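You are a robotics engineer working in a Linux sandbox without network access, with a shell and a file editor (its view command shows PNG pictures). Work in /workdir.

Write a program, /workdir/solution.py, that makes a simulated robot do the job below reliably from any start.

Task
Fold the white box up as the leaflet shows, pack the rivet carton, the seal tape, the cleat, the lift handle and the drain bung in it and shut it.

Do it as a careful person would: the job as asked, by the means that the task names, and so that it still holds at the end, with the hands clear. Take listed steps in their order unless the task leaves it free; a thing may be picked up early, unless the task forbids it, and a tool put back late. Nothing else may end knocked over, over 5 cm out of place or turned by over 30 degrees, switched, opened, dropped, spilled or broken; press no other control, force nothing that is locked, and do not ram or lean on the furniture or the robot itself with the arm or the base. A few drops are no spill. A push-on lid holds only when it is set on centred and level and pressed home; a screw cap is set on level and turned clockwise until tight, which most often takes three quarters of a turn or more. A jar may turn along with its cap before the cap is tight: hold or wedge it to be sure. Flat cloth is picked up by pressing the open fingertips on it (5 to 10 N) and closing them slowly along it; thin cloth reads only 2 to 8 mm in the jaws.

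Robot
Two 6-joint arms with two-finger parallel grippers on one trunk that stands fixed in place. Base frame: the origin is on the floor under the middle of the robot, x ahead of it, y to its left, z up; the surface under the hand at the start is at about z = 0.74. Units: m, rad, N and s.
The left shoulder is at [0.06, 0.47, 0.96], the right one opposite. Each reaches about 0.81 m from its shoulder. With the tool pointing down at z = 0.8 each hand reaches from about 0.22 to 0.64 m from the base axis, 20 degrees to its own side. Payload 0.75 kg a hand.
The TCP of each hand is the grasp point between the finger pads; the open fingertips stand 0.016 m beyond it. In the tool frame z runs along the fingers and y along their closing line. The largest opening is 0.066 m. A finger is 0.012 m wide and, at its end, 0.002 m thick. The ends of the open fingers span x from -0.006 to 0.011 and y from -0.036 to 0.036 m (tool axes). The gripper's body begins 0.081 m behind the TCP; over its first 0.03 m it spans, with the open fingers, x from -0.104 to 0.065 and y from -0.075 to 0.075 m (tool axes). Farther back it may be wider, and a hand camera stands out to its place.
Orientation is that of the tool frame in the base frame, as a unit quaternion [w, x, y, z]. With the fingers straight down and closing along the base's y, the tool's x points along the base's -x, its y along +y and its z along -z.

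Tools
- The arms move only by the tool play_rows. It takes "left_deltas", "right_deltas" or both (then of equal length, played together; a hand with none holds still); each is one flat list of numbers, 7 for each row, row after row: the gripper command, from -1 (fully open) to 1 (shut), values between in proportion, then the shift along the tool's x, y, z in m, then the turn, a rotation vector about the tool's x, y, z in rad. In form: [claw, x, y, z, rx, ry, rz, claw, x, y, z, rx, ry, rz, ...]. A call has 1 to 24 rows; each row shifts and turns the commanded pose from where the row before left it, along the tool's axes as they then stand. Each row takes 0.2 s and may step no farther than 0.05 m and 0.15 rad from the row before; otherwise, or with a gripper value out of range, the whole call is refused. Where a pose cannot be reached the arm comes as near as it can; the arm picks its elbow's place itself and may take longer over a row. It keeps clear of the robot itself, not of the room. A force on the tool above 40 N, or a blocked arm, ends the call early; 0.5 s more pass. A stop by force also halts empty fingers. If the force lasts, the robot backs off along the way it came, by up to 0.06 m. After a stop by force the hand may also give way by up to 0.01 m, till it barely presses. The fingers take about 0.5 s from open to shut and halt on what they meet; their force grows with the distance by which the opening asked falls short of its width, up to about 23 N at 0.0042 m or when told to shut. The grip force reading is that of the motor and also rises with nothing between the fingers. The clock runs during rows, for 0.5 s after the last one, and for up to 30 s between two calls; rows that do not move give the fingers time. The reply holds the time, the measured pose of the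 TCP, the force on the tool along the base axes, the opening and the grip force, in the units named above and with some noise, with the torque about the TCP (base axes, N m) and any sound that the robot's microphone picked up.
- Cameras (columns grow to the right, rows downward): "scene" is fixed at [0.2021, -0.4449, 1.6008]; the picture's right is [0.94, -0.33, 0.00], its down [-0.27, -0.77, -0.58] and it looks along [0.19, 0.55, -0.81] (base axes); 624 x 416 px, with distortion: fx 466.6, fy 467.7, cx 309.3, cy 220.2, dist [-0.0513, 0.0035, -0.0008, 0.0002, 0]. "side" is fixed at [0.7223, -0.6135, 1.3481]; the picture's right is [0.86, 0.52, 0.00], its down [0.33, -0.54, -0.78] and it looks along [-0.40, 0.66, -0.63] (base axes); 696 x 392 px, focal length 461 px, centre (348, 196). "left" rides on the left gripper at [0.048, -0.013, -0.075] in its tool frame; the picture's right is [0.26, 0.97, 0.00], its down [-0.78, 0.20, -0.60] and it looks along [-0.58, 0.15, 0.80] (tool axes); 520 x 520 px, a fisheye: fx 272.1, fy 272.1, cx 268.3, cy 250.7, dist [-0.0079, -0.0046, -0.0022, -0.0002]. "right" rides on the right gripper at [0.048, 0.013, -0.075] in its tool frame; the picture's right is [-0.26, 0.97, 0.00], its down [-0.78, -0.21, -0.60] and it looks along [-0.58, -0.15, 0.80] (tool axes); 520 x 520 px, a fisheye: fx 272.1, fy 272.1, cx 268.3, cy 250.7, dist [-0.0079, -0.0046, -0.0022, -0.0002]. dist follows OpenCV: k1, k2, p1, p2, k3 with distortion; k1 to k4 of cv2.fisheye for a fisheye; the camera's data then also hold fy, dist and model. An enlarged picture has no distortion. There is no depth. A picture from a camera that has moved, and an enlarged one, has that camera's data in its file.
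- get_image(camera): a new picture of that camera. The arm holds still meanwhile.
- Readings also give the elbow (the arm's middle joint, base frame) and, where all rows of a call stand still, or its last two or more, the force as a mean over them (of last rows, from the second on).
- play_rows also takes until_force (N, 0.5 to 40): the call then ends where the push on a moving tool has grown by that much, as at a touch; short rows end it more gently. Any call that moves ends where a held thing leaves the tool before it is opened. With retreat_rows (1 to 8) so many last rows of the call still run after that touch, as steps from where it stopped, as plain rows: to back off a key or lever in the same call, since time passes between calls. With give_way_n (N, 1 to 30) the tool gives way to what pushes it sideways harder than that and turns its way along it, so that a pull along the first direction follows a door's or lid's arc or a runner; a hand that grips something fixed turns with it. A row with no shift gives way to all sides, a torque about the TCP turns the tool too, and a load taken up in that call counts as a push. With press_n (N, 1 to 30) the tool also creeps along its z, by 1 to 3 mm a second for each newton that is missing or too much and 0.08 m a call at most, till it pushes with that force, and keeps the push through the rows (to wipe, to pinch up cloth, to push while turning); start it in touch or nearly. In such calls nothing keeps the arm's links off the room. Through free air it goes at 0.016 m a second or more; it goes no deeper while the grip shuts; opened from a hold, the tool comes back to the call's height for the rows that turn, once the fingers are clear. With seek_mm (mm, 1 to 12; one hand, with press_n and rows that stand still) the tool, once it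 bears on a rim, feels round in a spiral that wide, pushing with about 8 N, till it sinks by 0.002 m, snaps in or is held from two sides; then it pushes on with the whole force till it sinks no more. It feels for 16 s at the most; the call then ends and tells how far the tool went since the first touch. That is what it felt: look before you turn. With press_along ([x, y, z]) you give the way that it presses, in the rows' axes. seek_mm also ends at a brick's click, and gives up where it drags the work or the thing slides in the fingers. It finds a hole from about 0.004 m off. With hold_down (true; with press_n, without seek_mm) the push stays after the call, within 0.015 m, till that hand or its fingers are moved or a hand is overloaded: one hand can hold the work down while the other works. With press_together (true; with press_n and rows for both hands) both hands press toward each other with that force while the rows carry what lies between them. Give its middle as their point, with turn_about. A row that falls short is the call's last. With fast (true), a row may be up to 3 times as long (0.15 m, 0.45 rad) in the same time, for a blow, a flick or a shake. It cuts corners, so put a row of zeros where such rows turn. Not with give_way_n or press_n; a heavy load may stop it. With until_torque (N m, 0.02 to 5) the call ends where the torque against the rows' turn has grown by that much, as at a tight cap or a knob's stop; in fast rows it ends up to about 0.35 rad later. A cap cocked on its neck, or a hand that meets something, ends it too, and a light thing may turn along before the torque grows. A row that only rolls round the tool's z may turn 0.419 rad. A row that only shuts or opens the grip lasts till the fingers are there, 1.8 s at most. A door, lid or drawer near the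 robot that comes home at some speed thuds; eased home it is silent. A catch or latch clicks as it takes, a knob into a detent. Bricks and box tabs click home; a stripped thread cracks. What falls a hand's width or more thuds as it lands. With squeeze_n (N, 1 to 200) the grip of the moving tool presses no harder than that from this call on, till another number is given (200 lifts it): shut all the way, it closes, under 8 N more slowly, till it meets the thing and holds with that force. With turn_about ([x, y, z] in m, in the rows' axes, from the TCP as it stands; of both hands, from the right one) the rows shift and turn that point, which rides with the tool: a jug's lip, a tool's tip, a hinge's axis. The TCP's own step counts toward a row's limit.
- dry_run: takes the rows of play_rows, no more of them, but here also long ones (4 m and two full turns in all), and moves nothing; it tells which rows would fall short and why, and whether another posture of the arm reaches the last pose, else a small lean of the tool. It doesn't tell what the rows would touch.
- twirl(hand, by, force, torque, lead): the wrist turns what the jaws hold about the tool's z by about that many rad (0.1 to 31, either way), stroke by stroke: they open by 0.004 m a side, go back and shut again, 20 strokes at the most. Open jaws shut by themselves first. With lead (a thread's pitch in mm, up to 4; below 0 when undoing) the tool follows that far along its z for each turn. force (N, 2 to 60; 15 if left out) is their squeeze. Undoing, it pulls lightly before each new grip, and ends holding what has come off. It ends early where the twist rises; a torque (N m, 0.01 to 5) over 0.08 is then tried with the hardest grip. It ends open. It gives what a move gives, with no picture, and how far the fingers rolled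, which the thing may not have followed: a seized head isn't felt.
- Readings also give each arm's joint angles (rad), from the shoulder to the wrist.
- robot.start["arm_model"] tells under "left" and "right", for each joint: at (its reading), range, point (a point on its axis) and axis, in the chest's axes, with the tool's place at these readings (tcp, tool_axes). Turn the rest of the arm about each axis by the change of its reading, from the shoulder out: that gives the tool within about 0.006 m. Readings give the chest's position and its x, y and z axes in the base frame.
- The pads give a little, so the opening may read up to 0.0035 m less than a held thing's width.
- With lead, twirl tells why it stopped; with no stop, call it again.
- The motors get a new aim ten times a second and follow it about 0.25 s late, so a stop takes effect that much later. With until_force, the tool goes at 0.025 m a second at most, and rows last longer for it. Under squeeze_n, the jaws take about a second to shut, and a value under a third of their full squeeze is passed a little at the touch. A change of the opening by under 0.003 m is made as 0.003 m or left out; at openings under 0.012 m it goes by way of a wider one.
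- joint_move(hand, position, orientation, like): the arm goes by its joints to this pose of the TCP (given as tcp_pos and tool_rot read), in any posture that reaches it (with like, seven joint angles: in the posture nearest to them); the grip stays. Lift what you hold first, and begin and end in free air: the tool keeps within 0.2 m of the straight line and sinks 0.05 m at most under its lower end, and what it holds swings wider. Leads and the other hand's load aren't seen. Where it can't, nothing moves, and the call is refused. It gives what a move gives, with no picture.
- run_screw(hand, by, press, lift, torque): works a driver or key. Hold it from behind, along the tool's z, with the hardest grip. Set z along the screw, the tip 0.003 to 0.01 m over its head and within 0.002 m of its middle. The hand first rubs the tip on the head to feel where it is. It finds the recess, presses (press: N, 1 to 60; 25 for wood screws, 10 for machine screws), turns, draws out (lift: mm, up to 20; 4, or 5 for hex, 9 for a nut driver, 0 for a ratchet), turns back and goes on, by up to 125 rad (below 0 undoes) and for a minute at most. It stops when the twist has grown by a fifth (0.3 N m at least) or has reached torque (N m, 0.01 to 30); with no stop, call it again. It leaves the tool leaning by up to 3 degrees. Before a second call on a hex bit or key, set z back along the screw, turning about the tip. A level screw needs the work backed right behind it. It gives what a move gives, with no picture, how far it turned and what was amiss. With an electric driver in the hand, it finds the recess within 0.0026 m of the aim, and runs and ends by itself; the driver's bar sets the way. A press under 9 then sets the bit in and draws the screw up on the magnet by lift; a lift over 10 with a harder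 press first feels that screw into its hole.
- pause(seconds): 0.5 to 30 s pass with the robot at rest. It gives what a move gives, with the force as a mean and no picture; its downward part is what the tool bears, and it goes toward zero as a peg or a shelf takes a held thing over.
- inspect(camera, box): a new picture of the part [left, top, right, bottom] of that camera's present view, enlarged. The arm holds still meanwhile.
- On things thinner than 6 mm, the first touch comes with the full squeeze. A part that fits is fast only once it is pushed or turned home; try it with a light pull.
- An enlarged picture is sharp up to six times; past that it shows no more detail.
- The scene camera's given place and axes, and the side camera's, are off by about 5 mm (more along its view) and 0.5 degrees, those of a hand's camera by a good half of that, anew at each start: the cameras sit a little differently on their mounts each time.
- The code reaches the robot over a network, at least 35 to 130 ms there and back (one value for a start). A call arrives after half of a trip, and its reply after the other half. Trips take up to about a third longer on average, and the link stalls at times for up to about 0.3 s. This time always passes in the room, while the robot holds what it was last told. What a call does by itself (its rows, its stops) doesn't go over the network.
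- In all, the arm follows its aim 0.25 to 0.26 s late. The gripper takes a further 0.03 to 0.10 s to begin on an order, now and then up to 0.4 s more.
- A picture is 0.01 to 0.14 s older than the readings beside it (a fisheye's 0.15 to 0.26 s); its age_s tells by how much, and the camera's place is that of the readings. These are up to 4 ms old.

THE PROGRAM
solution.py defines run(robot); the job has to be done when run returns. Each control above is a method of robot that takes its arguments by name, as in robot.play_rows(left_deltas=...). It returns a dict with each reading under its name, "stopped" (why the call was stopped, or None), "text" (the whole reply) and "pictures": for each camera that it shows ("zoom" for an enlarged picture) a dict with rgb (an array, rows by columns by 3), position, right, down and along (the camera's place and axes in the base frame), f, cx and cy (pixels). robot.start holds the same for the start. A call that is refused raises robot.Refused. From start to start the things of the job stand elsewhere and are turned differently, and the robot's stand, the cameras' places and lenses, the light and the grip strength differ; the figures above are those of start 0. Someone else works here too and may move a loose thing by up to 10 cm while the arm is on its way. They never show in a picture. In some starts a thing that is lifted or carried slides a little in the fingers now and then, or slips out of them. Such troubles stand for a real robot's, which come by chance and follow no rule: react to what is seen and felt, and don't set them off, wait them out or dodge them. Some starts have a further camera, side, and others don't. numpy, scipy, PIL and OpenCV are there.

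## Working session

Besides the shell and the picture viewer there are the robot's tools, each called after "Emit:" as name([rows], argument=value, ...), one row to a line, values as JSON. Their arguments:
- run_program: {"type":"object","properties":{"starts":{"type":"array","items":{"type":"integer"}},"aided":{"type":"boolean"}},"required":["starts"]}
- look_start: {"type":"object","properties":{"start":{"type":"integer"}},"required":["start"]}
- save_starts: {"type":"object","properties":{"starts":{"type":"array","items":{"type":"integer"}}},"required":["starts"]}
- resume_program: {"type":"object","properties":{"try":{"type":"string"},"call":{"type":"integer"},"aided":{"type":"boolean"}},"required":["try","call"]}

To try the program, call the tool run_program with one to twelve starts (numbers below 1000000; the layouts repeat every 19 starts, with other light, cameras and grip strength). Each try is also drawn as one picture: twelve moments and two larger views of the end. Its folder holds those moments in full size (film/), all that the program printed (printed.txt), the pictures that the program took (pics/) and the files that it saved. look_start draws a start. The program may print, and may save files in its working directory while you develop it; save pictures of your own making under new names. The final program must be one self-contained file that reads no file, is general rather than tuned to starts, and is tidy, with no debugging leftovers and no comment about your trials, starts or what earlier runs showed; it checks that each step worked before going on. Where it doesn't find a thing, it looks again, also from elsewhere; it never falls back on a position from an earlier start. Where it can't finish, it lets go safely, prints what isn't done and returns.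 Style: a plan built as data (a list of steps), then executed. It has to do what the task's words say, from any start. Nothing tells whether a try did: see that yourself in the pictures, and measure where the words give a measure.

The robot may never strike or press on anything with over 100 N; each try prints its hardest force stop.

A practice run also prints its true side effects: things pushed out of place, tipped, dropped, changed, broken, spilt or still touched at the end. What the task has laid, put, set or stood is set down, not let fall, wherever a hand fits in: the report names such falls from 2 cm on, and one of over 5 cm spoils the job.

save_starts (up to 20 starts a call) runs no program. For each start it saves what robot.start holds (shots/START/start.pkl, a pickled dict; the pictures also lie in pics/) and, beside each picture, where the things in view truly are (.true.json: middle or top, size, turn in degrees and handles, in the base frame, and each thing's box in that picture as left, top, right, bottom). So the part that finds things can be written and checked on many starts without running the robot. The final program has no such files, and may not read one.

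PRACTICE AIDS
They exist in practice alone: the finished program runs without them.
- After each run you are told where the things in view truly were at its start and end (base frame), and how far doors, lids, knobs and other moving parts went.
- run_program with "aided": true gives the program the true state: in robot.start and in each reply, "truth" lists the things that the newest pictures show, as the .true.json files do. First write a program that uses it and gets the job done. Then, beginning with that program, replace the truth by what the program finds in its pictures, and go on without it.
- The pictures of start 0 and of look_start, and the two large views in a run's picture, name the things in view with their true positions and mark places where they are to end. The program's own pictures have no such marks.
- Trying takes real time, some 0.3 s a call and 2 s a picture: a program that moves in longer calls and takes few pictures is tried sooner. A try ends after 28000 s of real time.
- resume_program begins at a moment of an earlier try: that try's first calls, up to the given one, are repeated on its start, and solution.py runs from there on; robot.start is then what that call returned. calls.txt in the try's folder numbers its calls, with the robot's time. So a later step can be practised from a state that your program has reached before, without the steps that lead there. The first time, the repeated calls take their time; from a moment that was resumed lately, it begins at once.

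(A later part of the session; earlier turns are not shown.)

View /workdir/pics/all_a.png

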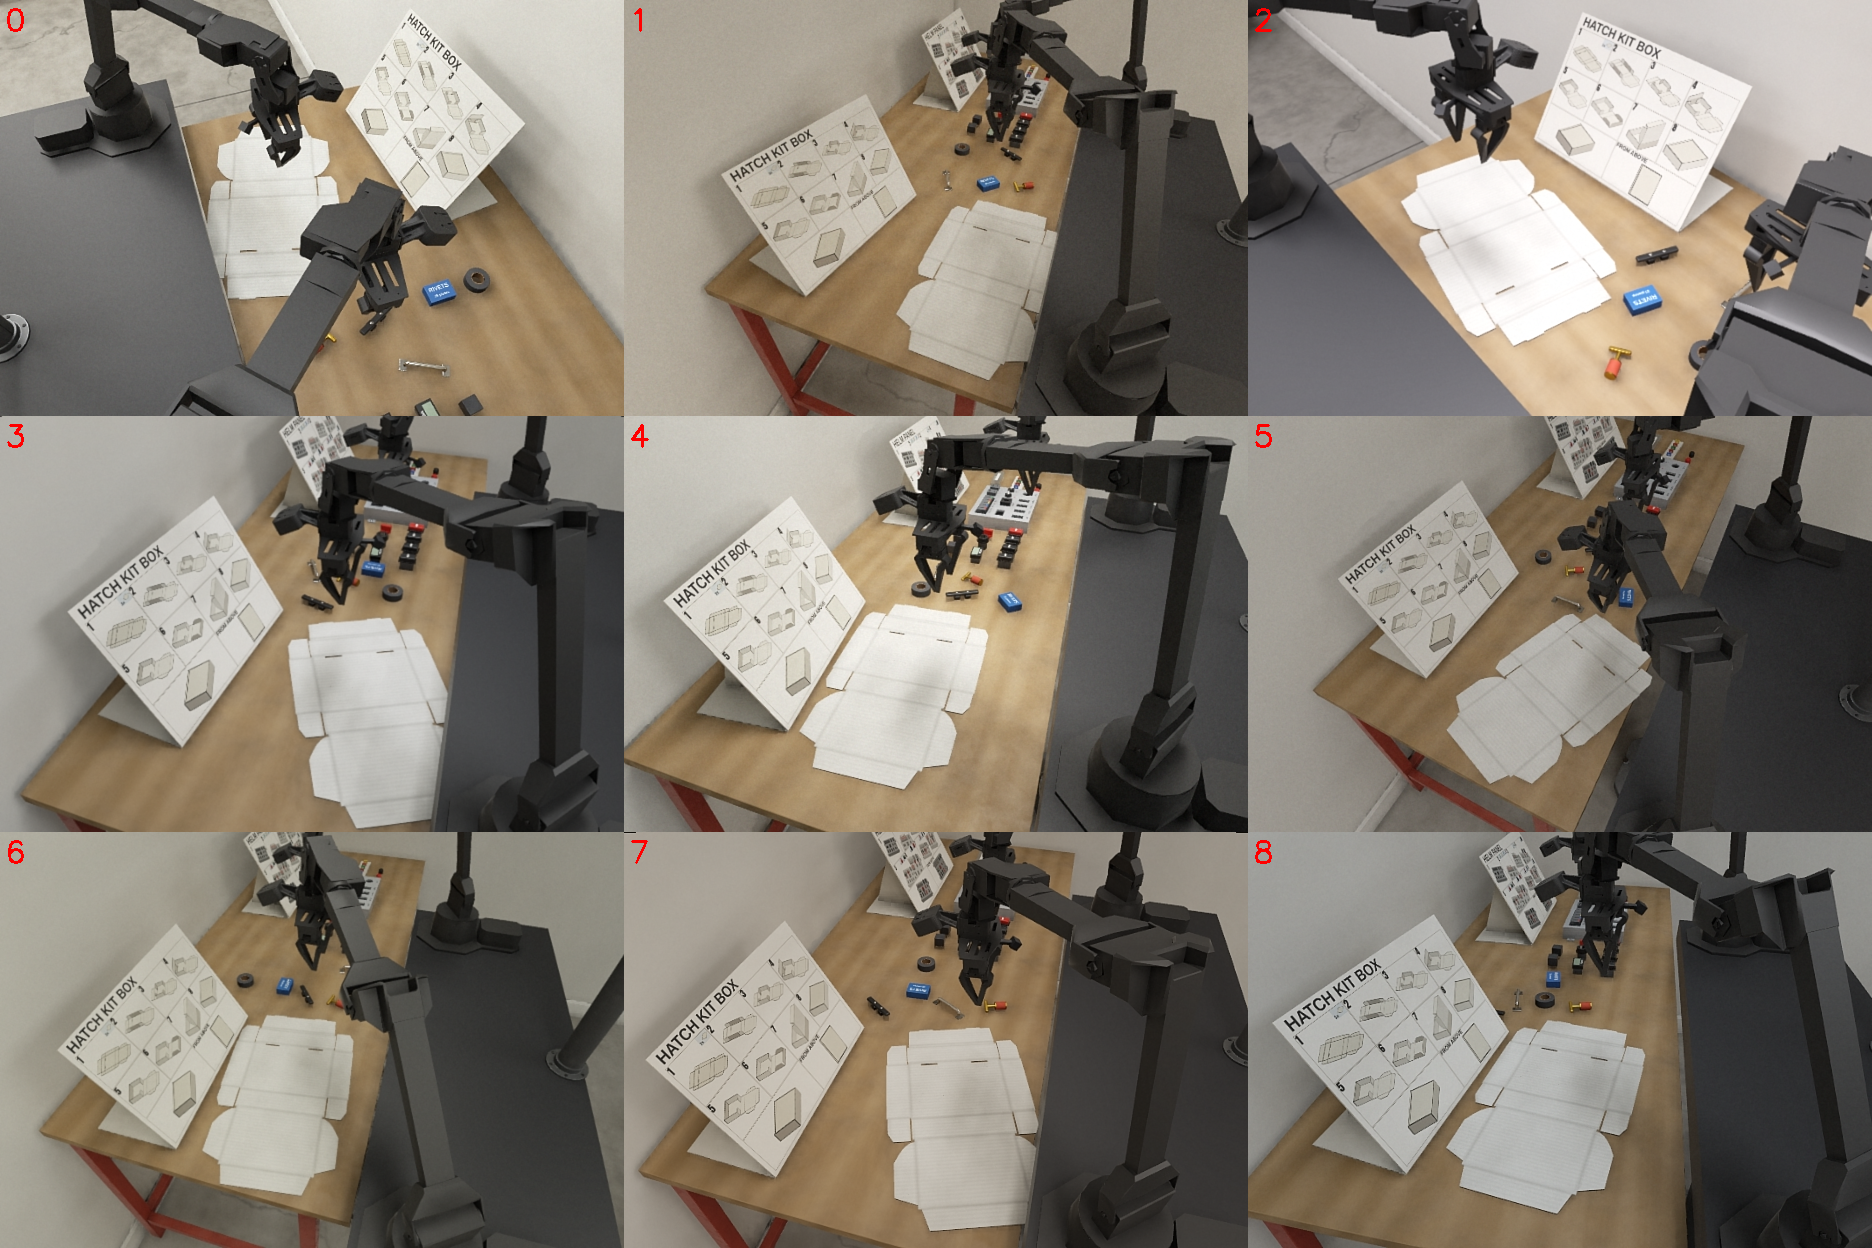

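View /workdir/pics/all_b.png

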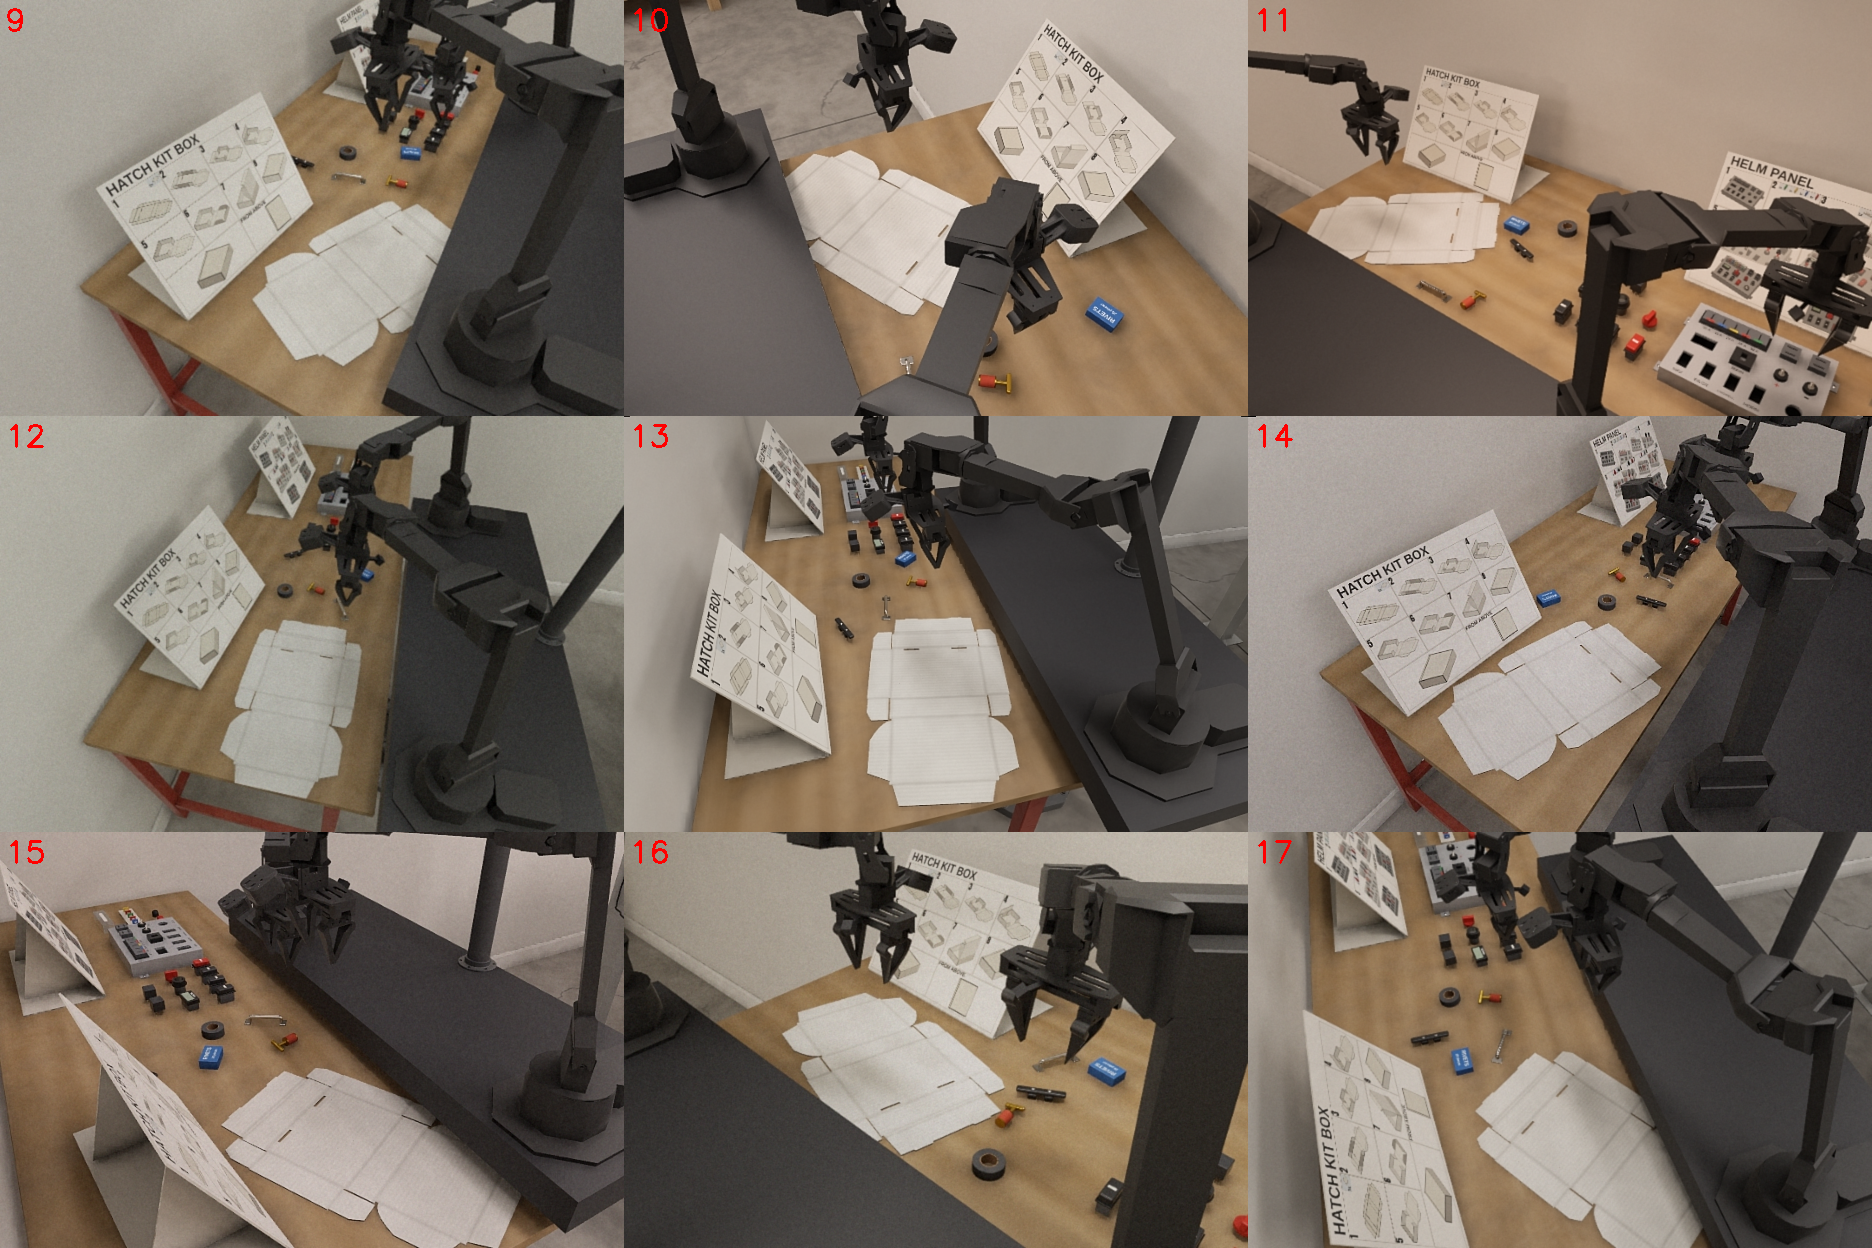

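```bash
cd /workdir; python3 -c "
import json,glob
for i in range(19):
    d={}
    for f in glob.glob(f'shots/{i}/pics/*.true.json'):
        for t in json.load(open(f))['things']: d[t['name']]=t
    print('---',i)
    for n,t in sorted(d.items()):
        if 'moves' in t: continue
        print('  ',n,t.get('centre',t.get('top')),t.get('size'),t.get('yaw'),t.get('tilt'))
    print('   ',[n[10:] for n,t in d.items() if 'moves' in t])
"
```

```text
--- 0
   cleat [0.443, -0.148, 0.749] [0.086, 0.018, 0.019] -155.0 0
   drain bung [0.324, -0.156, 0.75] [0.054, 0.038, 0.02] 24.0 11
   lamp rocker [0.37, -0.33, 0.759] [0.025, 0.046, 0.039] -87.0 0
   lift handle [0.492, -0.263, 0.75] [0.094, 0.022, 0.022] 152.0 0
   rivet carton [0.587, -0.137, 0.75] [0.056, 0.038, 0.02] -1.0 0
   seal tape [0.674, -0.138, 0.749] [0.05, 0.05, 0.019] 147.0 0
   white box [0.323, 0.141, 0.741] [0.203, 0.153, 0.003] -16.0 0
   white box inside [0.323, 0.143, 0.743] [0.176, 0.116] -16.0 None
    ['front wall', 'right side', 'back wall', 'wall top', 'right front ear', 'left side', 'inner wall', 'right back ear']
--- 1
   cleat [0.368, -0.257, 0.749] [0.086, 0.018, 0.019] 150.0 0
   cube relay [0.53, -0.421, 0.758] [0.028, 0.028, 0.036] -93.0 0
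   drain bung [0.295, -0.109, 0.75] [0.054, 0.038, 0.02] 32.0 11
   lamp rocker [0.37, -0.442, 0.759] [0.025, 0.046, 0.039] -88.0 0
   lift handle [0.513, -0.061, 0.75] [0.094, 0.022, 0.022] 115.0 0
   power outlet barrel [0.455, -0.42, 0.76] [0.037, 0.037, 0.04] -90.0 0
   rivet carton [0.394, -0.08, 0.75] [0.056, 0.038, 0.02] -134.0 0
   seal tape [0.524, -0.23, 0.749] [0.05, 0.05, 0.019] -107.0 0
   voltmeter [0.455, -0.345, 0.754] [0.05, 0.031, 0.029] -86.0 0
   white box [0.31, 0.175, 0.741] [0.203, 0.153, 0.003] -1.0 0
   white box inside [0.31, 0.177, 0.743] [0.176, 0.116] -1.0 None
    ['front wall', 'wall top']
--- 2
   cleat [0.576, -0.063, 0.749] [0.086, 0.018, 0.019] 158.0 0
   cube relay [0.53, -0.421, 0.758] [0.028, 0.028, 0.036] -93.0 0
   drain bung [0.357, -0.17, 0.75] [0.054, 0.038, 0.02] 26.0 11
   lamp rocker [0.37, -0.442, 0.759] [0.025, 0.046, 0.039] -88.0 0
   lift handle [0.625, -0.219, 0.75] [0.094, 0.022, 0.022] -1.0 0
   main switch grip [0.455, -0.488, 0.756] [0.032, 0.032, 0.032] -96.0 0
   power outlet barrel [0.455, -0.42, 0.76] [0.037, 0.037, 0.04] -90.0 0
   rivet carton [0.479, -0.115, 0.75] [0.056, 0.038, 0.02] 160.0 0
   seal tape [0.472, -0.257, 0.749] [0.05, 0.05, 0.019] -120.0 0
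   voltmeter [0.455, -0.345, 0.754] [0.05, 0.031, 0.029] -86.0 0
   white box [0.385, 0.121, 0.741] [0.203, 0.153, 0.003] -11.0 0
   white box inside [0.386, 0.123, 0.743] [0.176, 0.116] -11.0 None
    ['left side']
--- 3
   cleat [0.498, -0.054, 0.749] [0.086, 0.018, 0.019] -15.0 0
   drain bung [0.45, -0.172, 0.75] [0.054, 0.038, 0.02] -18.0 11
   lamp rocker [0.32, -0.28, 0.759] [0.025, 0.046, 0.039] -87.0 0
   lift handle [0.548, -0.193, 0.75] [0.094, 0.022, 0.022] 118.0 0
   rivet carton [0.4, -0.235, 0.75] [0.056, 0.038, 0.02] 0.0 0
   seal tape [0.334, -0.148, 0.749] [0.05, 0.05, 0.019] 163.0 0
   voltmeter [0.405, -0.295, 0.754] [0.05, 0.031, 0.029] -86.0 0
   white box [0.336, 0.142, 0.741] [0.203, 0.153, 0.003] 24.0 0
   white box inside [0.336, 0.144, 0.743] [0.176, 0.116] 24.0 None
    ['right side', 'front wall', 'right front ear', 'back wall', 'wall top', 'right back ear', 'inner wall']
--- 4
   cleat [0.442, -0.042, 0.749] [0.086, 0.018, 0.019] 28.0 0
   drain bung [0.435, -0.125, 0.75] [0.054, 0.038, 0.02] -22.0 11
   lamp rocker [0.37, -0.286, 0.759] [0.025, 0.046, 0.039] -94.0 0
   lift handle [0.537, -0.129, 0.75] [0.094, 0.022, 0.022] 99.0 0
   rivet carton [0.32, -0.048, 0.75] [0.056, 0.038, 0.02] 129.0 0
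   seal tape [0.55, -0.033, 0.749] [0.05, 0.05, 0.019] 18.0 0
   white box [0.484, 0.214, 0.741] [0.203, 0.153, 0.003] 4.0 0
   white box inside [0.484, 0.215, 0.743] [0.176, 0.116] 4.0 None
    ['left back ear', 'left side', 'back wall', 'left lid wing', 'left front ear', 'lid', 'front wall']
--- 5
   cleat [0.51, -0.297, 0.749] [0.086, 0.018, 0.019] 33.0 0
   drain bung [0.538, -0.183, 0.75] [0.054, 0.038, 0.02] 31.0 11
   lift handle [0.499, -0.057, 0.75] [0.094, 0.022, 0.022] 178.0 0
   rivet carton [0.361, -0.146, 0.75] [0.056, 0.038, 0.02] 108.0 0
   seal tape [0.649, -0.194, 0.749] [0.05, 0.05, 0.019] -98.0 0
   white box [0.388, 0.142, 0.741] [0.203, 0.153, 0.003] -21.0 0
   white box inside [0.389, 0.144, 0.743] [0.176, 0.116] -21.0 None
    ['front wall', 'wall top', 'inner wall', 'left front ear', 'left side', 'right front ear', 'right side', 'back wall', 'left back ear']
--- 6
   cleat [0.434, -0.168, 0.749] [0.086, 0.018, 0.019] -54.0 0
   cube relay [0.53, -0.455, 0.758] [0.028, 0.028, 0.036] -85.0 0
   drain bung [0.341, -0.163, 0.75] [0.054, 0.038, 0.02] -19.0 11
   lamp rocker [0.37, -0.486, 0.759] [0.025, 0.046, 0.039] -94.0 0
   lift handle [0.326, -0.335, 0.75] [0.094, 0.022, 0.022] -167.0 0
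   rivet carton [0.508, -0.193, 0.75] [0.056, 0.038, 0.02] 93.0 0
   seal tape [0.632, -0.188, 0.749] [0.05, 0.05, 0.019] -16.0 0
   voltmeter [0.455, -0.445, 0.754] [0.05, 0.031, 0.029] -86.0 0
   white box [0.401, 0.099, 0.741] [0.203, 0.153, 0.003] 8.0 0
   white box inside [0.401, 0.1, 0.743] [0.176, 0.116] 8.0 None
    ['front wall', 'left front ear', 'wall top', 'left side', 'inner wall']
--- 7
   cleat [0.602, -0.03, 0.749] [0.086, 0.018, 0.019] 145.0 0
   drain bung [0.323, -0.115, 0.75] [0.054, 0.038, 0.02] 19.0 11
   lamp rocker [0.37, -0.386, 0.759] [0.025, 0.046, 0.039] -94.0 0
   lift handle [0.435, -0.082, 0.75] [0.094, 0.022, 0.022] -31.0 0
   rivet carton [0.525, -0.121, 0.75] [0.056, 0.038, 0.02] 4.0 0
   seal tape [0.54, -0.244, 0.749] [0.05, 0.05, 0.019] -53.0 0
   voltmeter [0.455, -0.345, 0.754] [0.05, 0.031, 0.029] -86.0 0
   white box [0.354, 0.163, 0.741] [0.203, 0.153, 0.003] 20.0 0
   white box inside [0.353, 0.165, 0.743] [0.176, 0.116] 20.0 None
    ['left side', 'front wall', 'back wall', 'wall top', 'left front ear', 'left back ear']
--- 8
   cleat [0.635, -0.118, 0.749] [0.086, 0.018, 0.019] 175.0 0
   cube relay [0.53, -0.471, 0.758] [0.028, 0.028, 0.036] -93.0 0
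   drain bung [0.419, -0.19, 0.75] [0.054, 0.038, 0.02] 17.0 11
   lamp rocker [0.37, -0.492, 0.759] [0.025, 0.046, 0.039] -88.0 0
   lift handle [0.582, -0.198, 0.75] [0.094, 0.022, 0.022] 102.0 0
   power outlet barrel [0.455, -0.47, 0.76] [0.037, 0.037, 0.04] -90.0 0
   rivet carton [0.511, -0.313, 0.75] [0.056, 0.038, 0.02] 100.0 0
   seal tape [0.511, -0.202, 0.749] [0.05, 0.05, 0.019] 89.0 0
   voltmeter [0.455, -0.395, 0.754] [0.05, 0.031, 0.029] -86.0 0
   white box [0.414, 0.066, 0.741] [0.203, 0.153, 0.003] -7.0 0
   white box inside [0.415, 0.068, 0.743] [0.176, 0.116] -7.0 None
    ['left side', 'left front ear']
--- 9
   cleat [0.623, 0.074, 0.749] [0.086, 0.018, 0.019] -3.0 0
   cube relay [0.48, -0.205, 0.758] [0.028, 0.028, 0.036] -85.0 0
   drain bung [0.353, 0.027, 0.75] [0.054, 0.038, 0.02] 4.0 11
   lamp rocker [0.32, -0.292, 0.759] [0.025, 0.046, 0.039] -88.0 0
   lift handle [0.476, 0.068, 0.75] [0.094, 0.022, 0.022] 15.0 0
   rivet carton [0.364, -0.12, 0.75] [0.056, 0.038, 0.02] 20.0 0
   seal tape [0.525, -0.033, 0.749] [0.05, 0.05, 0.019] 166.0 0
   voltmeter [0.405, -0.195, 0.754] [0.05, 0.031, 0.029] -86.0 0
   white box [0.275, 0.279, 0.741] [0.203, 0.153, 0.003] -27.0 0
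   white box inside [0.276, 0.28, 0.743] [0.176, 0.116] -27.0 None
    ['right front ear', 'inner wall', 'wall top', 'front wall']
--- 10
   cleat [0.513, -0.008, 0.749] [0.086, 0.018, 0.019] 67.0 0
   cube relay [0.53, -0.355, 0.758] [0.028, 0.028, 0.036] -85.0 0
   drain bung [0.391, -0.158, 0.75] [0.054, 0.038, 0.02] -30.0 11
   lamp rocker [0.37, -0.386, 0.759] [0.025, 0.046, 0.039] -94.0 0
   lift handle [0.262, -0.1, 0.75] [0.094, 0.022, 0.022] -104.0 0
   rivet carton [0.633, -0.126, 0.75] [0.056, 0.038, 0.02] 114.0 0
   seal tape [0.407, -0.085, 0.749] [0.05, 0.05, 0.019] -85.0 0
   voltmeter [0.455, -0.345, 0.754] [0.05, 0.031, 0.029] -86.0 0
   white box [0.361, 0.203, 0.741] [0.203, 0.153, 0.003] 33.0 0
   white box inside [0.36, 0.205, 0.743] [0.176, 0.116] 33.0 None
    ['left front ear', 'back wall', 'inner wall', 'front wall', 'right side']
--- 11
   cleat [0.489, -0.026, 0.749] [0.086, 0.018, 0.019] 74.0 0
   drain bung [0.295, -0.041, 0.75] [0.054, 0.038, 0.02] -7.0 11
   lift handle [0.269, 0.052, 0.75] [0.094, 0.022, 0.022] -88.0 0
   rivet carton [0.559, 0.044, 0.75] [0.056, 0.038, 0.02] -89.0 0
   seal tape [0.622, -0.07, 0.749] [0.05, 0.05, 0.019] -14.0 0
   white box [0.436, 0.242, 0.741] [0.203, 0.153, 0.003] 36.0 0
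   white box inside [0.435, 0.244, 0.743] [0.176, 0.116] 36.0 None
    ['back wall', 'left back ear', 'lid', 'left side', 'left lid wing', 'right back ear', 'right side', 'front wall', 'right lid wing']
--- 12
   cleat [0.554, -0.271, 0.749] [0.086, 0.018, 0.019] 38.0 0
   drain bung [0.443, -0.11, 0.75] [0.054, 0.038, 0.02] -19.0 11
   lamp rocker [0.37, -0.33, 0.759] [0.025, 0.046, 0.039] -87.0 0
   lift handle [0.353, -0.049, 0.75] [0.094, 0.022, 0.022] 119.0 0
   rivet carton [0.304, -0.219, 0.75] [0.056, 0.038, 0.02] -29.0 0
   seal tape [0.539, -0.081, 0.749] [0.05, 0.05, 0.019] -146.0 0
   white box [0.414, 0.213, 0.741] [0.203, 0.153, 0.003] 1.0 0
   white box inside [0.414, 0.214, 0.743] [0.176, 0.116] 1.0 None
    ['left front ear', 'left side', 'front wall', 'wall top', 'inner wall', 'left back ear', 'back wall', 'right front ear']
--- 13
   cleat [0.541, -0.03, 0.749] [0.086, 0.018, 0.019] -68.0 0
   cube relay [0.48, -0.405, 0.758] [0.028, 0.028, 0.036] -85.0 0
   drain bung [0.326, -0.186, 0.75] [0.054, 0.038, 0.02] -30.0 11
   lamp rocker [0.32, -0.436, 0.759] [0.025, 0.046, 0.039] -94.0 0
   lift handle [0.427, -0.1, 0.75] [0.094, 0.022, 0.022] 81.0 0
   rivet carton [0.335, -0.312, 0.75] [0.056, 0.038, 0.02] -141.0 0
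   seal tape [0.479, -0.23, 0.749] [0.05, 0.05, 0.019] 99.0 0
   voltmeter [0.405, -0.395, 0.754] [0.05, 0.031, 0.029] -86.0 0
   white box [0.35, 0.149, 0.741] [0.203, 0.153, 0.003] -11.0 0
   white box inside [0.35, 0.15, 0.743] [0.176, 0.116] -11.0 None
    ['front wall', 'wall top', 'inner wall', 'right front ear', 'right side']
--- 14
   cleat [0.401, -0.061, 0.749] [0.086, 0.018, 0.019] -170.0 0
   drain bung [0.538, -0.121, 0.75] [0.054, 0.038, 0.02] -26.0 11
   lamp rocker [0.42, -0.23, 0.759] [0.025, 0.046, 0.039] -87.0 0
   lift handle [0.431, -0.177, 0.75] [0.094, 0.022, 0.022] 175.0 0
   rivet carton [0.64, 0.089, 0.75] [0.056, 0.038, 0.02] 65.0 0
   seal tape [0.5, 0.009, 0.749] [0.05, 0.05, 0.019] 42.0 0
   white box [0.423, 0.274, 0.741] [0.203, 0.153, 0.003] -19.0 0
   white box inside [0.423, 0.276, 0.743] [0.176, 0.116] -19.0 None
    ['inner wall', 'wall top', 'front wall', 'left front ear', 'left side', 'right front ear', 'right side', 'back wall']
--- 15
   cleat [0.583, -0.077, 0.749] [0.086, 0.018, 0.019] 124.0 0
   drain bung [0.281, -0.037, 0.75] [0.054, 0.038, 0.02] 15.0 11
   lamp rocker [0.32, -0.336, 0.759] [0.025, 0.046, 0.039] -94.0 0
   lift handle [0.279, -0.141, 0.75] [0.094, 0.022, 0.022] -32.0 0
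   rivet carton [0.441, -0.058, 0.75] [0.056, 0.038, 0.02] -123.0 0
   seal tape [0.401, -0.154, 0.749] [0.05, 0.05, 0.019] -178.0 0
   voltmeter [0.405, -0.295, 0.754] [0.05, 0.031, 0.029] -86.0 0
   white box [0.329, 0.251, 0.741] [0.203, 0.153, 0.003] 28.0 0
   white box inside [0.328, 0.252, 0.743] [0.176, 0.116] 28.0 None
    ['left front ear', 'inner wall', 'wall top', 'front wall', 'left side', 'right front ear']
--- 16
   cleat [0.502, -0.126, 0.749] [0.086, 0.018, 0.019] 120.0 0
   drain bung [0.421, -0.116, 0.75] [0.054, 0.038, 0.02] 7.0 11
   lamp rocker [0.37, -0.386, 0.759] [0.025, 0.046, 0.039] -94.0 0
   lift handle [0.607, -0.09, 0.75] [0.094, 0.022, 0.022] 157.0 0
   rivet carton [0.636, -0.178, 0.75] [0.056, 0.038, 0.02] 83.0 0
   seal tape [0.312, -0.163, 0.749] [0.05, 0.05, 0.019] -89.0 0
   voltmeter [0.455, -0.345, 0.754] [0.05, 0.031, 0.029] -86.0 0
   white box [0.38, 0.1, 0.741] [0.203, 0.153, 0.003] -15.0 0
   white box inside [0.38, 0.102, 0.743] [0.176, 0.116] -15.0 None
    ['left side', 'front wall', 'back wall', 'left front ear', 'wall top', 'left back ear']
--- 17
   cleat [0.569, -0.125, 0.749] [0.086, 0.018, 0.019] 178.0 0
   cube relay [0.48, -0.421, 0.758] [0.028, 0.028, 0.036] -93.0 0
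   drain bung [0.411, -0.205, 0.75] [0.054, 0.038, 0.02] -23.0 11
   lamp rocker [0.32, -0.442, 0.759] [0.025, 0.046, 0.039] -88.0 0
   lift handle [0.417, -0.062, 0.75] [0.094, 0.022, 0.022] 60.0 0
   power outlet barrel [0.405, -0.42, 0.76] [0.037, 0.037, 0.04] -90.0 0
   rivet carton [0.511, -0.04, 0.75] [0.056, 0.038, 0.02] 90.0 0
   seal tape [0.504, -0.235, 0.749] [0.05, 0.05, 0.019] 27.0 0
   voltmeter [0.405, -0.345, 0.754] [0.05, 0.031, 0.029] -86.0 0
   white box [0.331, 0.182, 0.741] [0.203, 0.153, 0.003] 34.0 0
   white box inside [0.33, 0.183, 0.743] [0.176, 0.116] 34.0 None
    ['left front ear', 'left side']
--- 18
   cleat [0.403, -0.036, 0.749] [0.086, 0.018, 0.019] -156.0 0
   drain bung [0.292, -0.063, 0.75] [0.054, 0.038, 0.02] 0.0 11
   lift handle [0.431, -0.117, 0.75] [0.094, 0.022, 0.022] -31.0 0
   rivet carton [0.283, -0.16, 0.75] [0.056, 0.038, 0.02] -20.0 0
   seal tape [0.555, -0.169, 0.749] [0.05, 0.05, 0.019] 166.0 0
   white box [0.362, 0.187, 0.741] [0.203, 0.153, 0.003] 16.0 0
   white box inside [0.362, 0.188, 0.743] [0.176, 0.116] 16.0 None
    ['front wall', 'wall top', 'left front ear', 'inner wall', 'left side', 'right front ear', 'back wall', 'right side', 'left back ear']
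```

```bash
cd /workdir; cat > solution.py <<'EOF'
import numpy as np, cv2, pickle
def run(robot):
    print([a for a in dir(robot) if not a.startswith('_')])
    r=robot.inspect(camera='scene', box=[280,10,510,230])
    print(r['text']); print({k:(v if k!='rgb' else v.shape) for k,v in r['pictures']['zoom'].items()})
    for b in ([310,35,410,100],[390,65,495,140],[300,70,395,135],[370,110,475,180],[290,120,430,210]):
        r=robot.inspect(camera='scene', box=b)
    r=robot.inspect(camera='scene', box=[150,150,380,350])
    r=robot.inspect(camera='scene', box=[200,270,310,350])
    print(r.get('truth'))
EOF
```

```text
(no output)
```

Emit:
run_program(starts=[2], aided=true)

```text
start 2: the program ran to its end; ended at 1 s after 8 calls; force stops 0; side effects: none; picture: runs/002_start2/film.png
truly, at the start (base frame, m): white box middle [0.385, 0.121, 0.741], turned -11.0 degrees; rivet carton middle [0.479, -0.115, 0.75], turned 160.0 degrees; white box inside top [0.386, 0.123, 0.743], turned -11.0 degrees; seal tape middle [0.472, -0.257, 0.749], turned -120.0 degrees; cleat middle [0.576, -0.063, 0.749], turned 158.0 degrees; lift handle middle [0.625, -0.219, 0.75], turned -1.0 degrees; drain bung middle [0.357, -0.17, 0.75], turned 26.0 degrees; voltmeter middle [0.455, -0.345, 0.754], turned -86.0 degrees; cube relay middle [0.53, -0.355, 0.758], turned -85.0 degrees; lamp rocker middle [0.37, -0.33, 0.759], turned -87.0 degrees; power outlet barrel middle [0.455, -0.42, 0.76], turned -90.0 degrees; lamp rocker middle [0.37, -0.386, 0.759], turned -94.0 degrees; cube relay middle [0.53, -0.421, 0.758], turned -93.0 degrees; lamp rocker middle [0.37, -0.442, 0.759], turned -88.0 degrees; main switch grip middle [0.455, -0.488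, 0.756], turned -96.0 degrees; white box left side middle [0.261, 0.145, 0.741], turned to 0.0 degrees (shut 90.0, open 0.0)
truly, at the end (base frame, m): white box middle [0.385, 0.121, 0.741], turned -11.0 degrees; rivet carton middle [0.479, -0.115, 0.75], turned 160.0 degrees; white box inside top [0.386, 0.123, 0.743], turned -11.0 degrees; seal tape middle [0.472, -0.257, 0.749], turned -120.0 degrees; cleat middle [0.576, -0.063, 0.749], turned 158.0 degrees; lift handle middle [0.625, -0.219, 0.75], turned -1.0 degrees; drain bung middle [0.357, -0.17, 0.75], turned 26.0 degrees; voltmeter middle [0.455, -0.345, 0.754], turned -86.0 degrees; cube relay middle [0.53, -0.355, 0.758], turned -85.0 degrees; lamp rocker middle [0.37, -0.33, 0.759], turned -87.0 degrees; power outlet barrel middle [0.455, -0.42, 0.76], turned -90.0 degrees; lamp rocker middle [0.37, -0.386, 0.759], turned -94.0 degrees; cube relay middle [0.53, -0.421, 0.758], turned -93.0 degrees; lamp rocker middle [0.37, -0.442, 0.759], turned -88.0 degrees; main switch grip middle [0.455, -0.488, 0.756], turned -96.0 degrees; white box left side middle [0.261, 0.145, 0.741], turned to 0.0 degrees (shut 90.0, open 0.0)
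truly, parts that move: white box left side turns from 90 (shut) to 0 (open) degrees: 0 at the start, 0 to 0 on the way, 0 at the end
8,  1.5063]), 'right': array([ 0.7562, -0.6543,  0.    ]), 'down': array([-0.4563, -0.5274, -0.7167]), 'along': array([ 0.4689,  0.542 , -0.6974]), 'f': 1035.2, 'cx': 150.1, 'cy': 395.3, 'age_s': 0.032, 'rgb': (414, 624, 3)}
[{'name': 'white box', 'centre': [0.385, 0.121, 0.741], 'size': [0.203, 0.153, 0.003], 'yaw': -11.0, 'tilt': 0, 'foot_top_z': [0.74, 0.743]}, {'name': 'rivet carton', 'centre': [0.479, -0.115, 0.75], 'size': [0.056, 0.038, 0.02], 'yaw': 160.0, 'tilt': 0, 'foot_top_z': [0.74, 0.76]}, {'name': 'white box inside', 'top': [0.386, 0.123, 0.743], 'size': [0.176, 0.116], 'yaw': -11.0}, {'name': 'seal tape', 'centre': [0.472, -0.257, 0.749], 'size': [0.05, 0.05, 0.019], 'yaw': -120.0, 'tilt': 0, 'foot_top_z': [0.74, 0.759]}, {'name': 'cleat', 'centre': [0.576, -0.063, 0.749], 'size': [0.086, 0.018, 0.019], 'yaw': 158.0, 'tilt': 0, 'foot_top_z': [0.74, 0.759]}, {'name': 'lift handle', 'centre': [0.625, -0.219, 0.75], 'size': [0.094, 0.022, 0.022], 'yaw': -1.0, 'tilt': 0, 'foot_top_z': [0.739, 0.761]}, {'name': 'drain bung', 'centre': [0.357, -0.17, 0.75], 'size': [0.054, 0.038, 0.02], 'yaw': 26.0, 'tilt': 11, 'foot_top_z': [0.736, 0.763]}, {'name': 'voltmeter', 'centre': [0.455, -0.345, 0.754], 'size': [0.05, 0.031, 0.029], 'yaw': -86.0, 'tilt': 0, 'foot_top_z': [0.74, 0.769]}, {'name': 'cube relay', 'centre': [0.53, -0.355, 0.758], 'size': [0.028, 0.028, 0.036], 'yaw': -85.0, 'tilt': 0, 'foot_top_z': [0.74, 0.775]}, {'name': 'lamp rocker', 'centre': [0.37, -0.33, 0.759], 'size': [0.025, 0.046, 0.039], 'yaw': -87.0, 'tilt': 0, 'foot_top_z': [0.74, 0.779]}, {'name': 'power outlet barrel', 'centre': [0.455, -0.42, 0.76], 'size':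 [0.037, 0.037, 0.04], 'yaw': -90.0, 'tilt': 0, 'foot_top_z': [0.74, 0.78]}, {'name': 'lamp rocker', 'centre': [0.37, -0.386, 0.759], 'size': [0.025, 0.046, 0.039], 'yaw': -94.0, 'tilt': 0, 'foot_top_z': [0.74, 0.779]}, {'name': 'cube relay', 'centre': [0.53, -0.421, 0.758], 'size': [0.028, 0.028, 0.036], 'yaw': -93.0, 'tilt': 0, 'foot_top_z': [0.74, 0.775]}, {'name': 'lamp rocker', 'centre': [0.37, -0.442, 0.759], 'size': [0.025, 0.046, 0.039], 'yaw': -88.0, 'tilt': 0, 'foot_top_z': [0.74, 0.779]}, {'name': 'main switch grip', 'centre': [0.455, -0.488, 0.756], 'size': [0.032, 0.032, 0.032], 'yaw': -96.0, 'tilt': 0, 'foot_top_z': [0.74, 0.772]}, {'name': 'white box left side', 'centre': [0.261, 0.145, 0.741], 'moves': 'turns', 'axis': [0.19, 0.98, 0.0], 'pivot': [0.286, 0.14, 0.741], 'now': 0.0, 'shut_open': [90.0, 0.0]}]
```

```bash
cd /workdir; ls -R runs; head -c 1500 runs/002_start2/printed.txt; cat runs/002_start2/calls.txt; python3 -c "
import cv2,glob,numpy as np
f=sorted(glob.glob('runs/002_start2/pics/*zoom*.png'));print(f)
ims=[cv2.resize(cv2.imread(x),(624,414)) for x in f]
cv2.imwrite('pics/a.png',np.vstack([np.hstack(ims[0:3]),np.hstack(ims[3:6])]))
cv2.imwrite('pics/b.png',np.hstack(ims[6:8]))
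"
```

```text
runs:
002_start2

runs/002_start2:
calls.txt
film
film.png
pics
printed.txt
solution.py

runs/002_start2/film:
00_0s.png
01_0s.png
02_0s.png
03_0s.png
04_0s.png
05_0s.png
06_1s.png
07_1s.png
08_1s.png
09_1s.png
10_1s.png
11_1s.png

runs/002_start2/pics:
000_left.json
000_left.png
000_right.json
000_right.png
000_scene.json
000_scene.png
000_side.json
000_side.png
001_zoom.json
001_zoom.png
002_zoom.json
002_zoom.png
003_zoom.json
003_zoom.png
004_zoom.json
004_zoom.png
005_zoom.json
005_zoom.png
006_zoom.json
006_zoom.png
007_zoom.json
007_zoom.png
008_zoom.json
008_zoom.png
['Refused', 'start']
1.86 times; it has an f, cx and cy of its own
{'position': array([-0.0206, -0.4518,  1.5063]), 'right': array([ 0.7562, -0.6543,  0.    ]), 'down': array([-0.4563, -0.5274, -0.7167]), 'along': array([ 0.4689,  0.542 , -0.6974]), 'f': 1035.2, 'cx': 150.1, 'cy': 395.3, 'age_s': 0.032, 'rgb': (414, 624, 3)}
[{'name': 'white box', 'centre': [0.385, 0.121, 0.741], 'size': [0.203, 0.153, 0.003], 'yaw': -11.0, 'tilt': 0, 'foot_top_z': [0.74, 0.743]}, {'name': 'rivet carton', 'centre': [0.479, -0.115, 0.75], 'size': [0.056, 0.038, 0.02], 'yaw': 160.0, 'tilt': 0, 'foot_top_z': [0.74, 0.76]}, {'name': 'white box inside', 'top': [0.386, 0.123, 0.743], 'size': [0.176, 0.116], 'yaw': -11.0}, {'name': 'seal tape', 'centre': [0.472, -0.257, 0.749], 'size': [0.05, 0.05, 0.019], 'yaw': -120.0, 'tilt': 0, 'foot_top_z': [0.74, 0.759]}, {'name': 'cleat', 'centre': [0.576, -0.063, 0.749], 'size': [0.086, 0.018, 0.019], 'yaw': 158.0, 'tilt': 0, 'foot_top_z': [0.74, 0.759]}, {'name': 'lift handle', 'centre': [0.625, -0.219, 0.75], 'size': [0.094, 0.022, 0.022], 'yaw': -1.0, 'tilt': 0, 'foot_top_z': [0.739, 0.761]}, {'name': 'drain bung', 'centre': [0.357, -0.17, 0.75], 'size': [0.054, 0.038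, 0.02], 'yaw': 26.0, 'tilt': 11, 'foot_top_z': [0.736, 0.763]}, {'name': 'voltmeter', 'centre': [0.455, -0.345, 0.754], 'size': [0.05, 0.031, 0.029], 'yaw': -86.0, 'tilt': 0, 'foot_top_z': [0.74, 0.769]}, {'name': 'cube relay', 'centre': [0.53, -0.355, 0.758], 'size': [0.028, 0.028, 0.036], 1 0.1 s inspect
2 0.2 s inspect
3 0.3 s inspect
4 0.3 s inspect
5 0.4 s inspect
6 0.5 s inspect
7 0.6 s inspect
8 0.7 s inspect
['runs/002_start2/pics/001_zoom.png', 'runs/002_start2/pics/002_zoom.png', 'runs/002_start2/pics/003_zoom.png', 'runs/002_start2/pics/004_zoom.png', 'runs/002_start2/pics/005_zoom.png', 'runs/002_start2/pics/006_zoom.png', 'runs/002_start2/pics/007_zoom.png', 'runs/002_start2/pics/008_zoom.png']
```

View /workdir/pics/a.png

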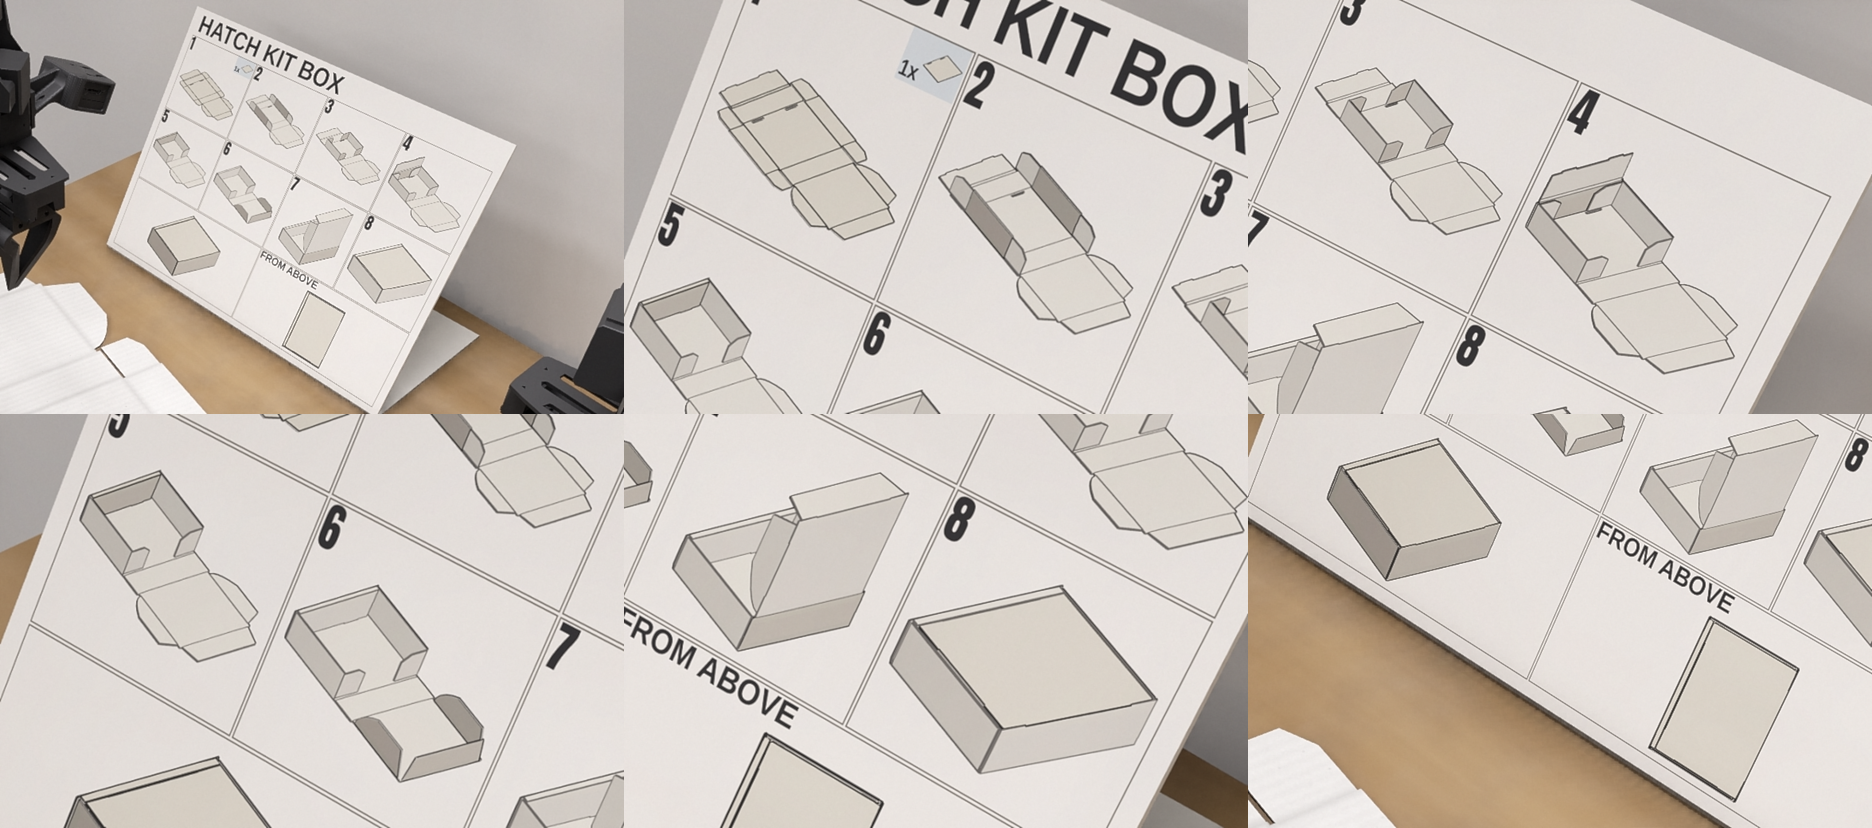

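View /workdir/pics/b.png

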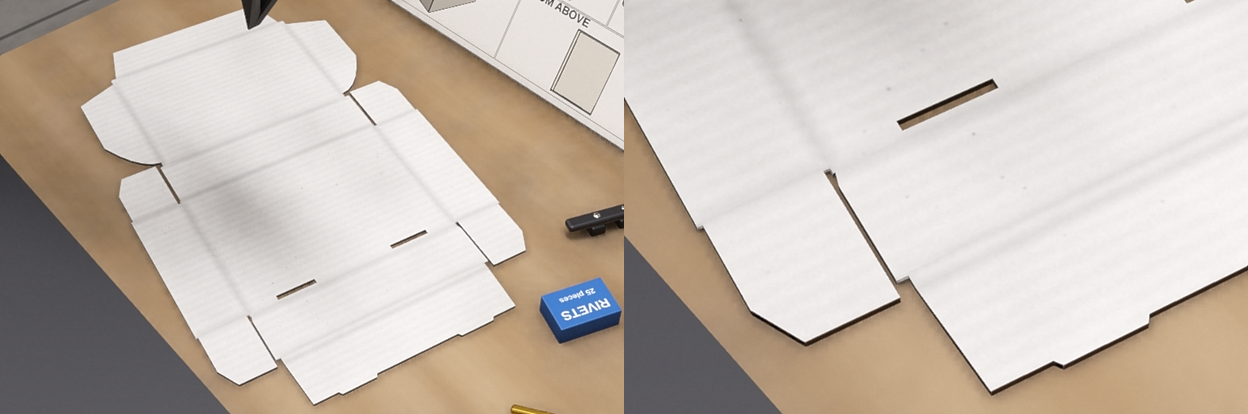

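```bash
cd /workdir; pip list 2>/dev/null | head -50; which gcc g++ cc; cat > solution.py <<'EOF'
import numpy as np, cv2, pickle, time
def run(robot):
    def show(r,h='left'):
        print(r['time'],r[h+'_tcp_pos'],r[h+'_tool_rot'],r[h+'_ft_force'],r['stopped'],list(r['pictures']), time.time()-t0)
    t0=time.time()
    show(robot.start)
    r=robot.play_rows(left_deltas=[-1,0,0,0,0,0,0]); show(r); print(r['text']); print(r.keys())
    r=robot.play_rows(left_deltas=[-1,0,0,0,0,0,0]); show(r)
    for k in range(3):
        r=robot.play_rows(left_deltas=[-1,0,0,0.025,0,0,0]*4); show(r)
        r=robot.play_rows(left_deltas=[-1,0,0,0,0,0,0]); show(r)
        r=robot.play_rows(left_deltas=[-1,0,0,-0.025,0,0,0]*4); show(r)
        r=robot.play_rows(left_deltas=[-1,0,0,0,0,0,0]); show(r)
    for k in range(8):
        r=robot.play_rows(left_deltas=[-1,0.002,0,0,0,0,0]); show(r)
    for k in range(8):
        r=robot.play_rows(left_deltas=[-1,-0.002,0,0,0,0,0]); show(r)
    r=robot.play_rows(left_deltas=[1,0,0,0,0,0,0]); show(r)
    r=robot.get_image(camera='left'); print(r['text'], r.keys(), [t['name'] for t in r['truth']], time.time()-t0)
    r=robot.inspect(camera='left',box=[180,130,340,290]); print(r['text'], {k:(v if k!='rgb' else v.shape) for k,v in r['pictures']['zoom'].items()}, time.time()-t0)
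    r=robot.inspect(camera='scene',box=[160,20,310,180]); 
    r=robot.get_image(camera='side'); 
    r=robot.dry_run(left_deltas=[1,0,0,0.3,0,0,0, 1,-0.5,0,0,0,0,0]); print(r)
EOF
```

```text
which: no gcc in (/usr/local/sbin:/usr/local/bin:/usr/sbin:/usr/bin:/sbin:/bin)
which: no g++ in (/usr/local/sbin:/usr/local/bin:/usr/sbin:/usr/bin:/sbin:/bin)
which: no cc in (/usr/local/sbin:/usr/local/bin:/usr/sbin:/usr/bin:/sbin:/bin)
```

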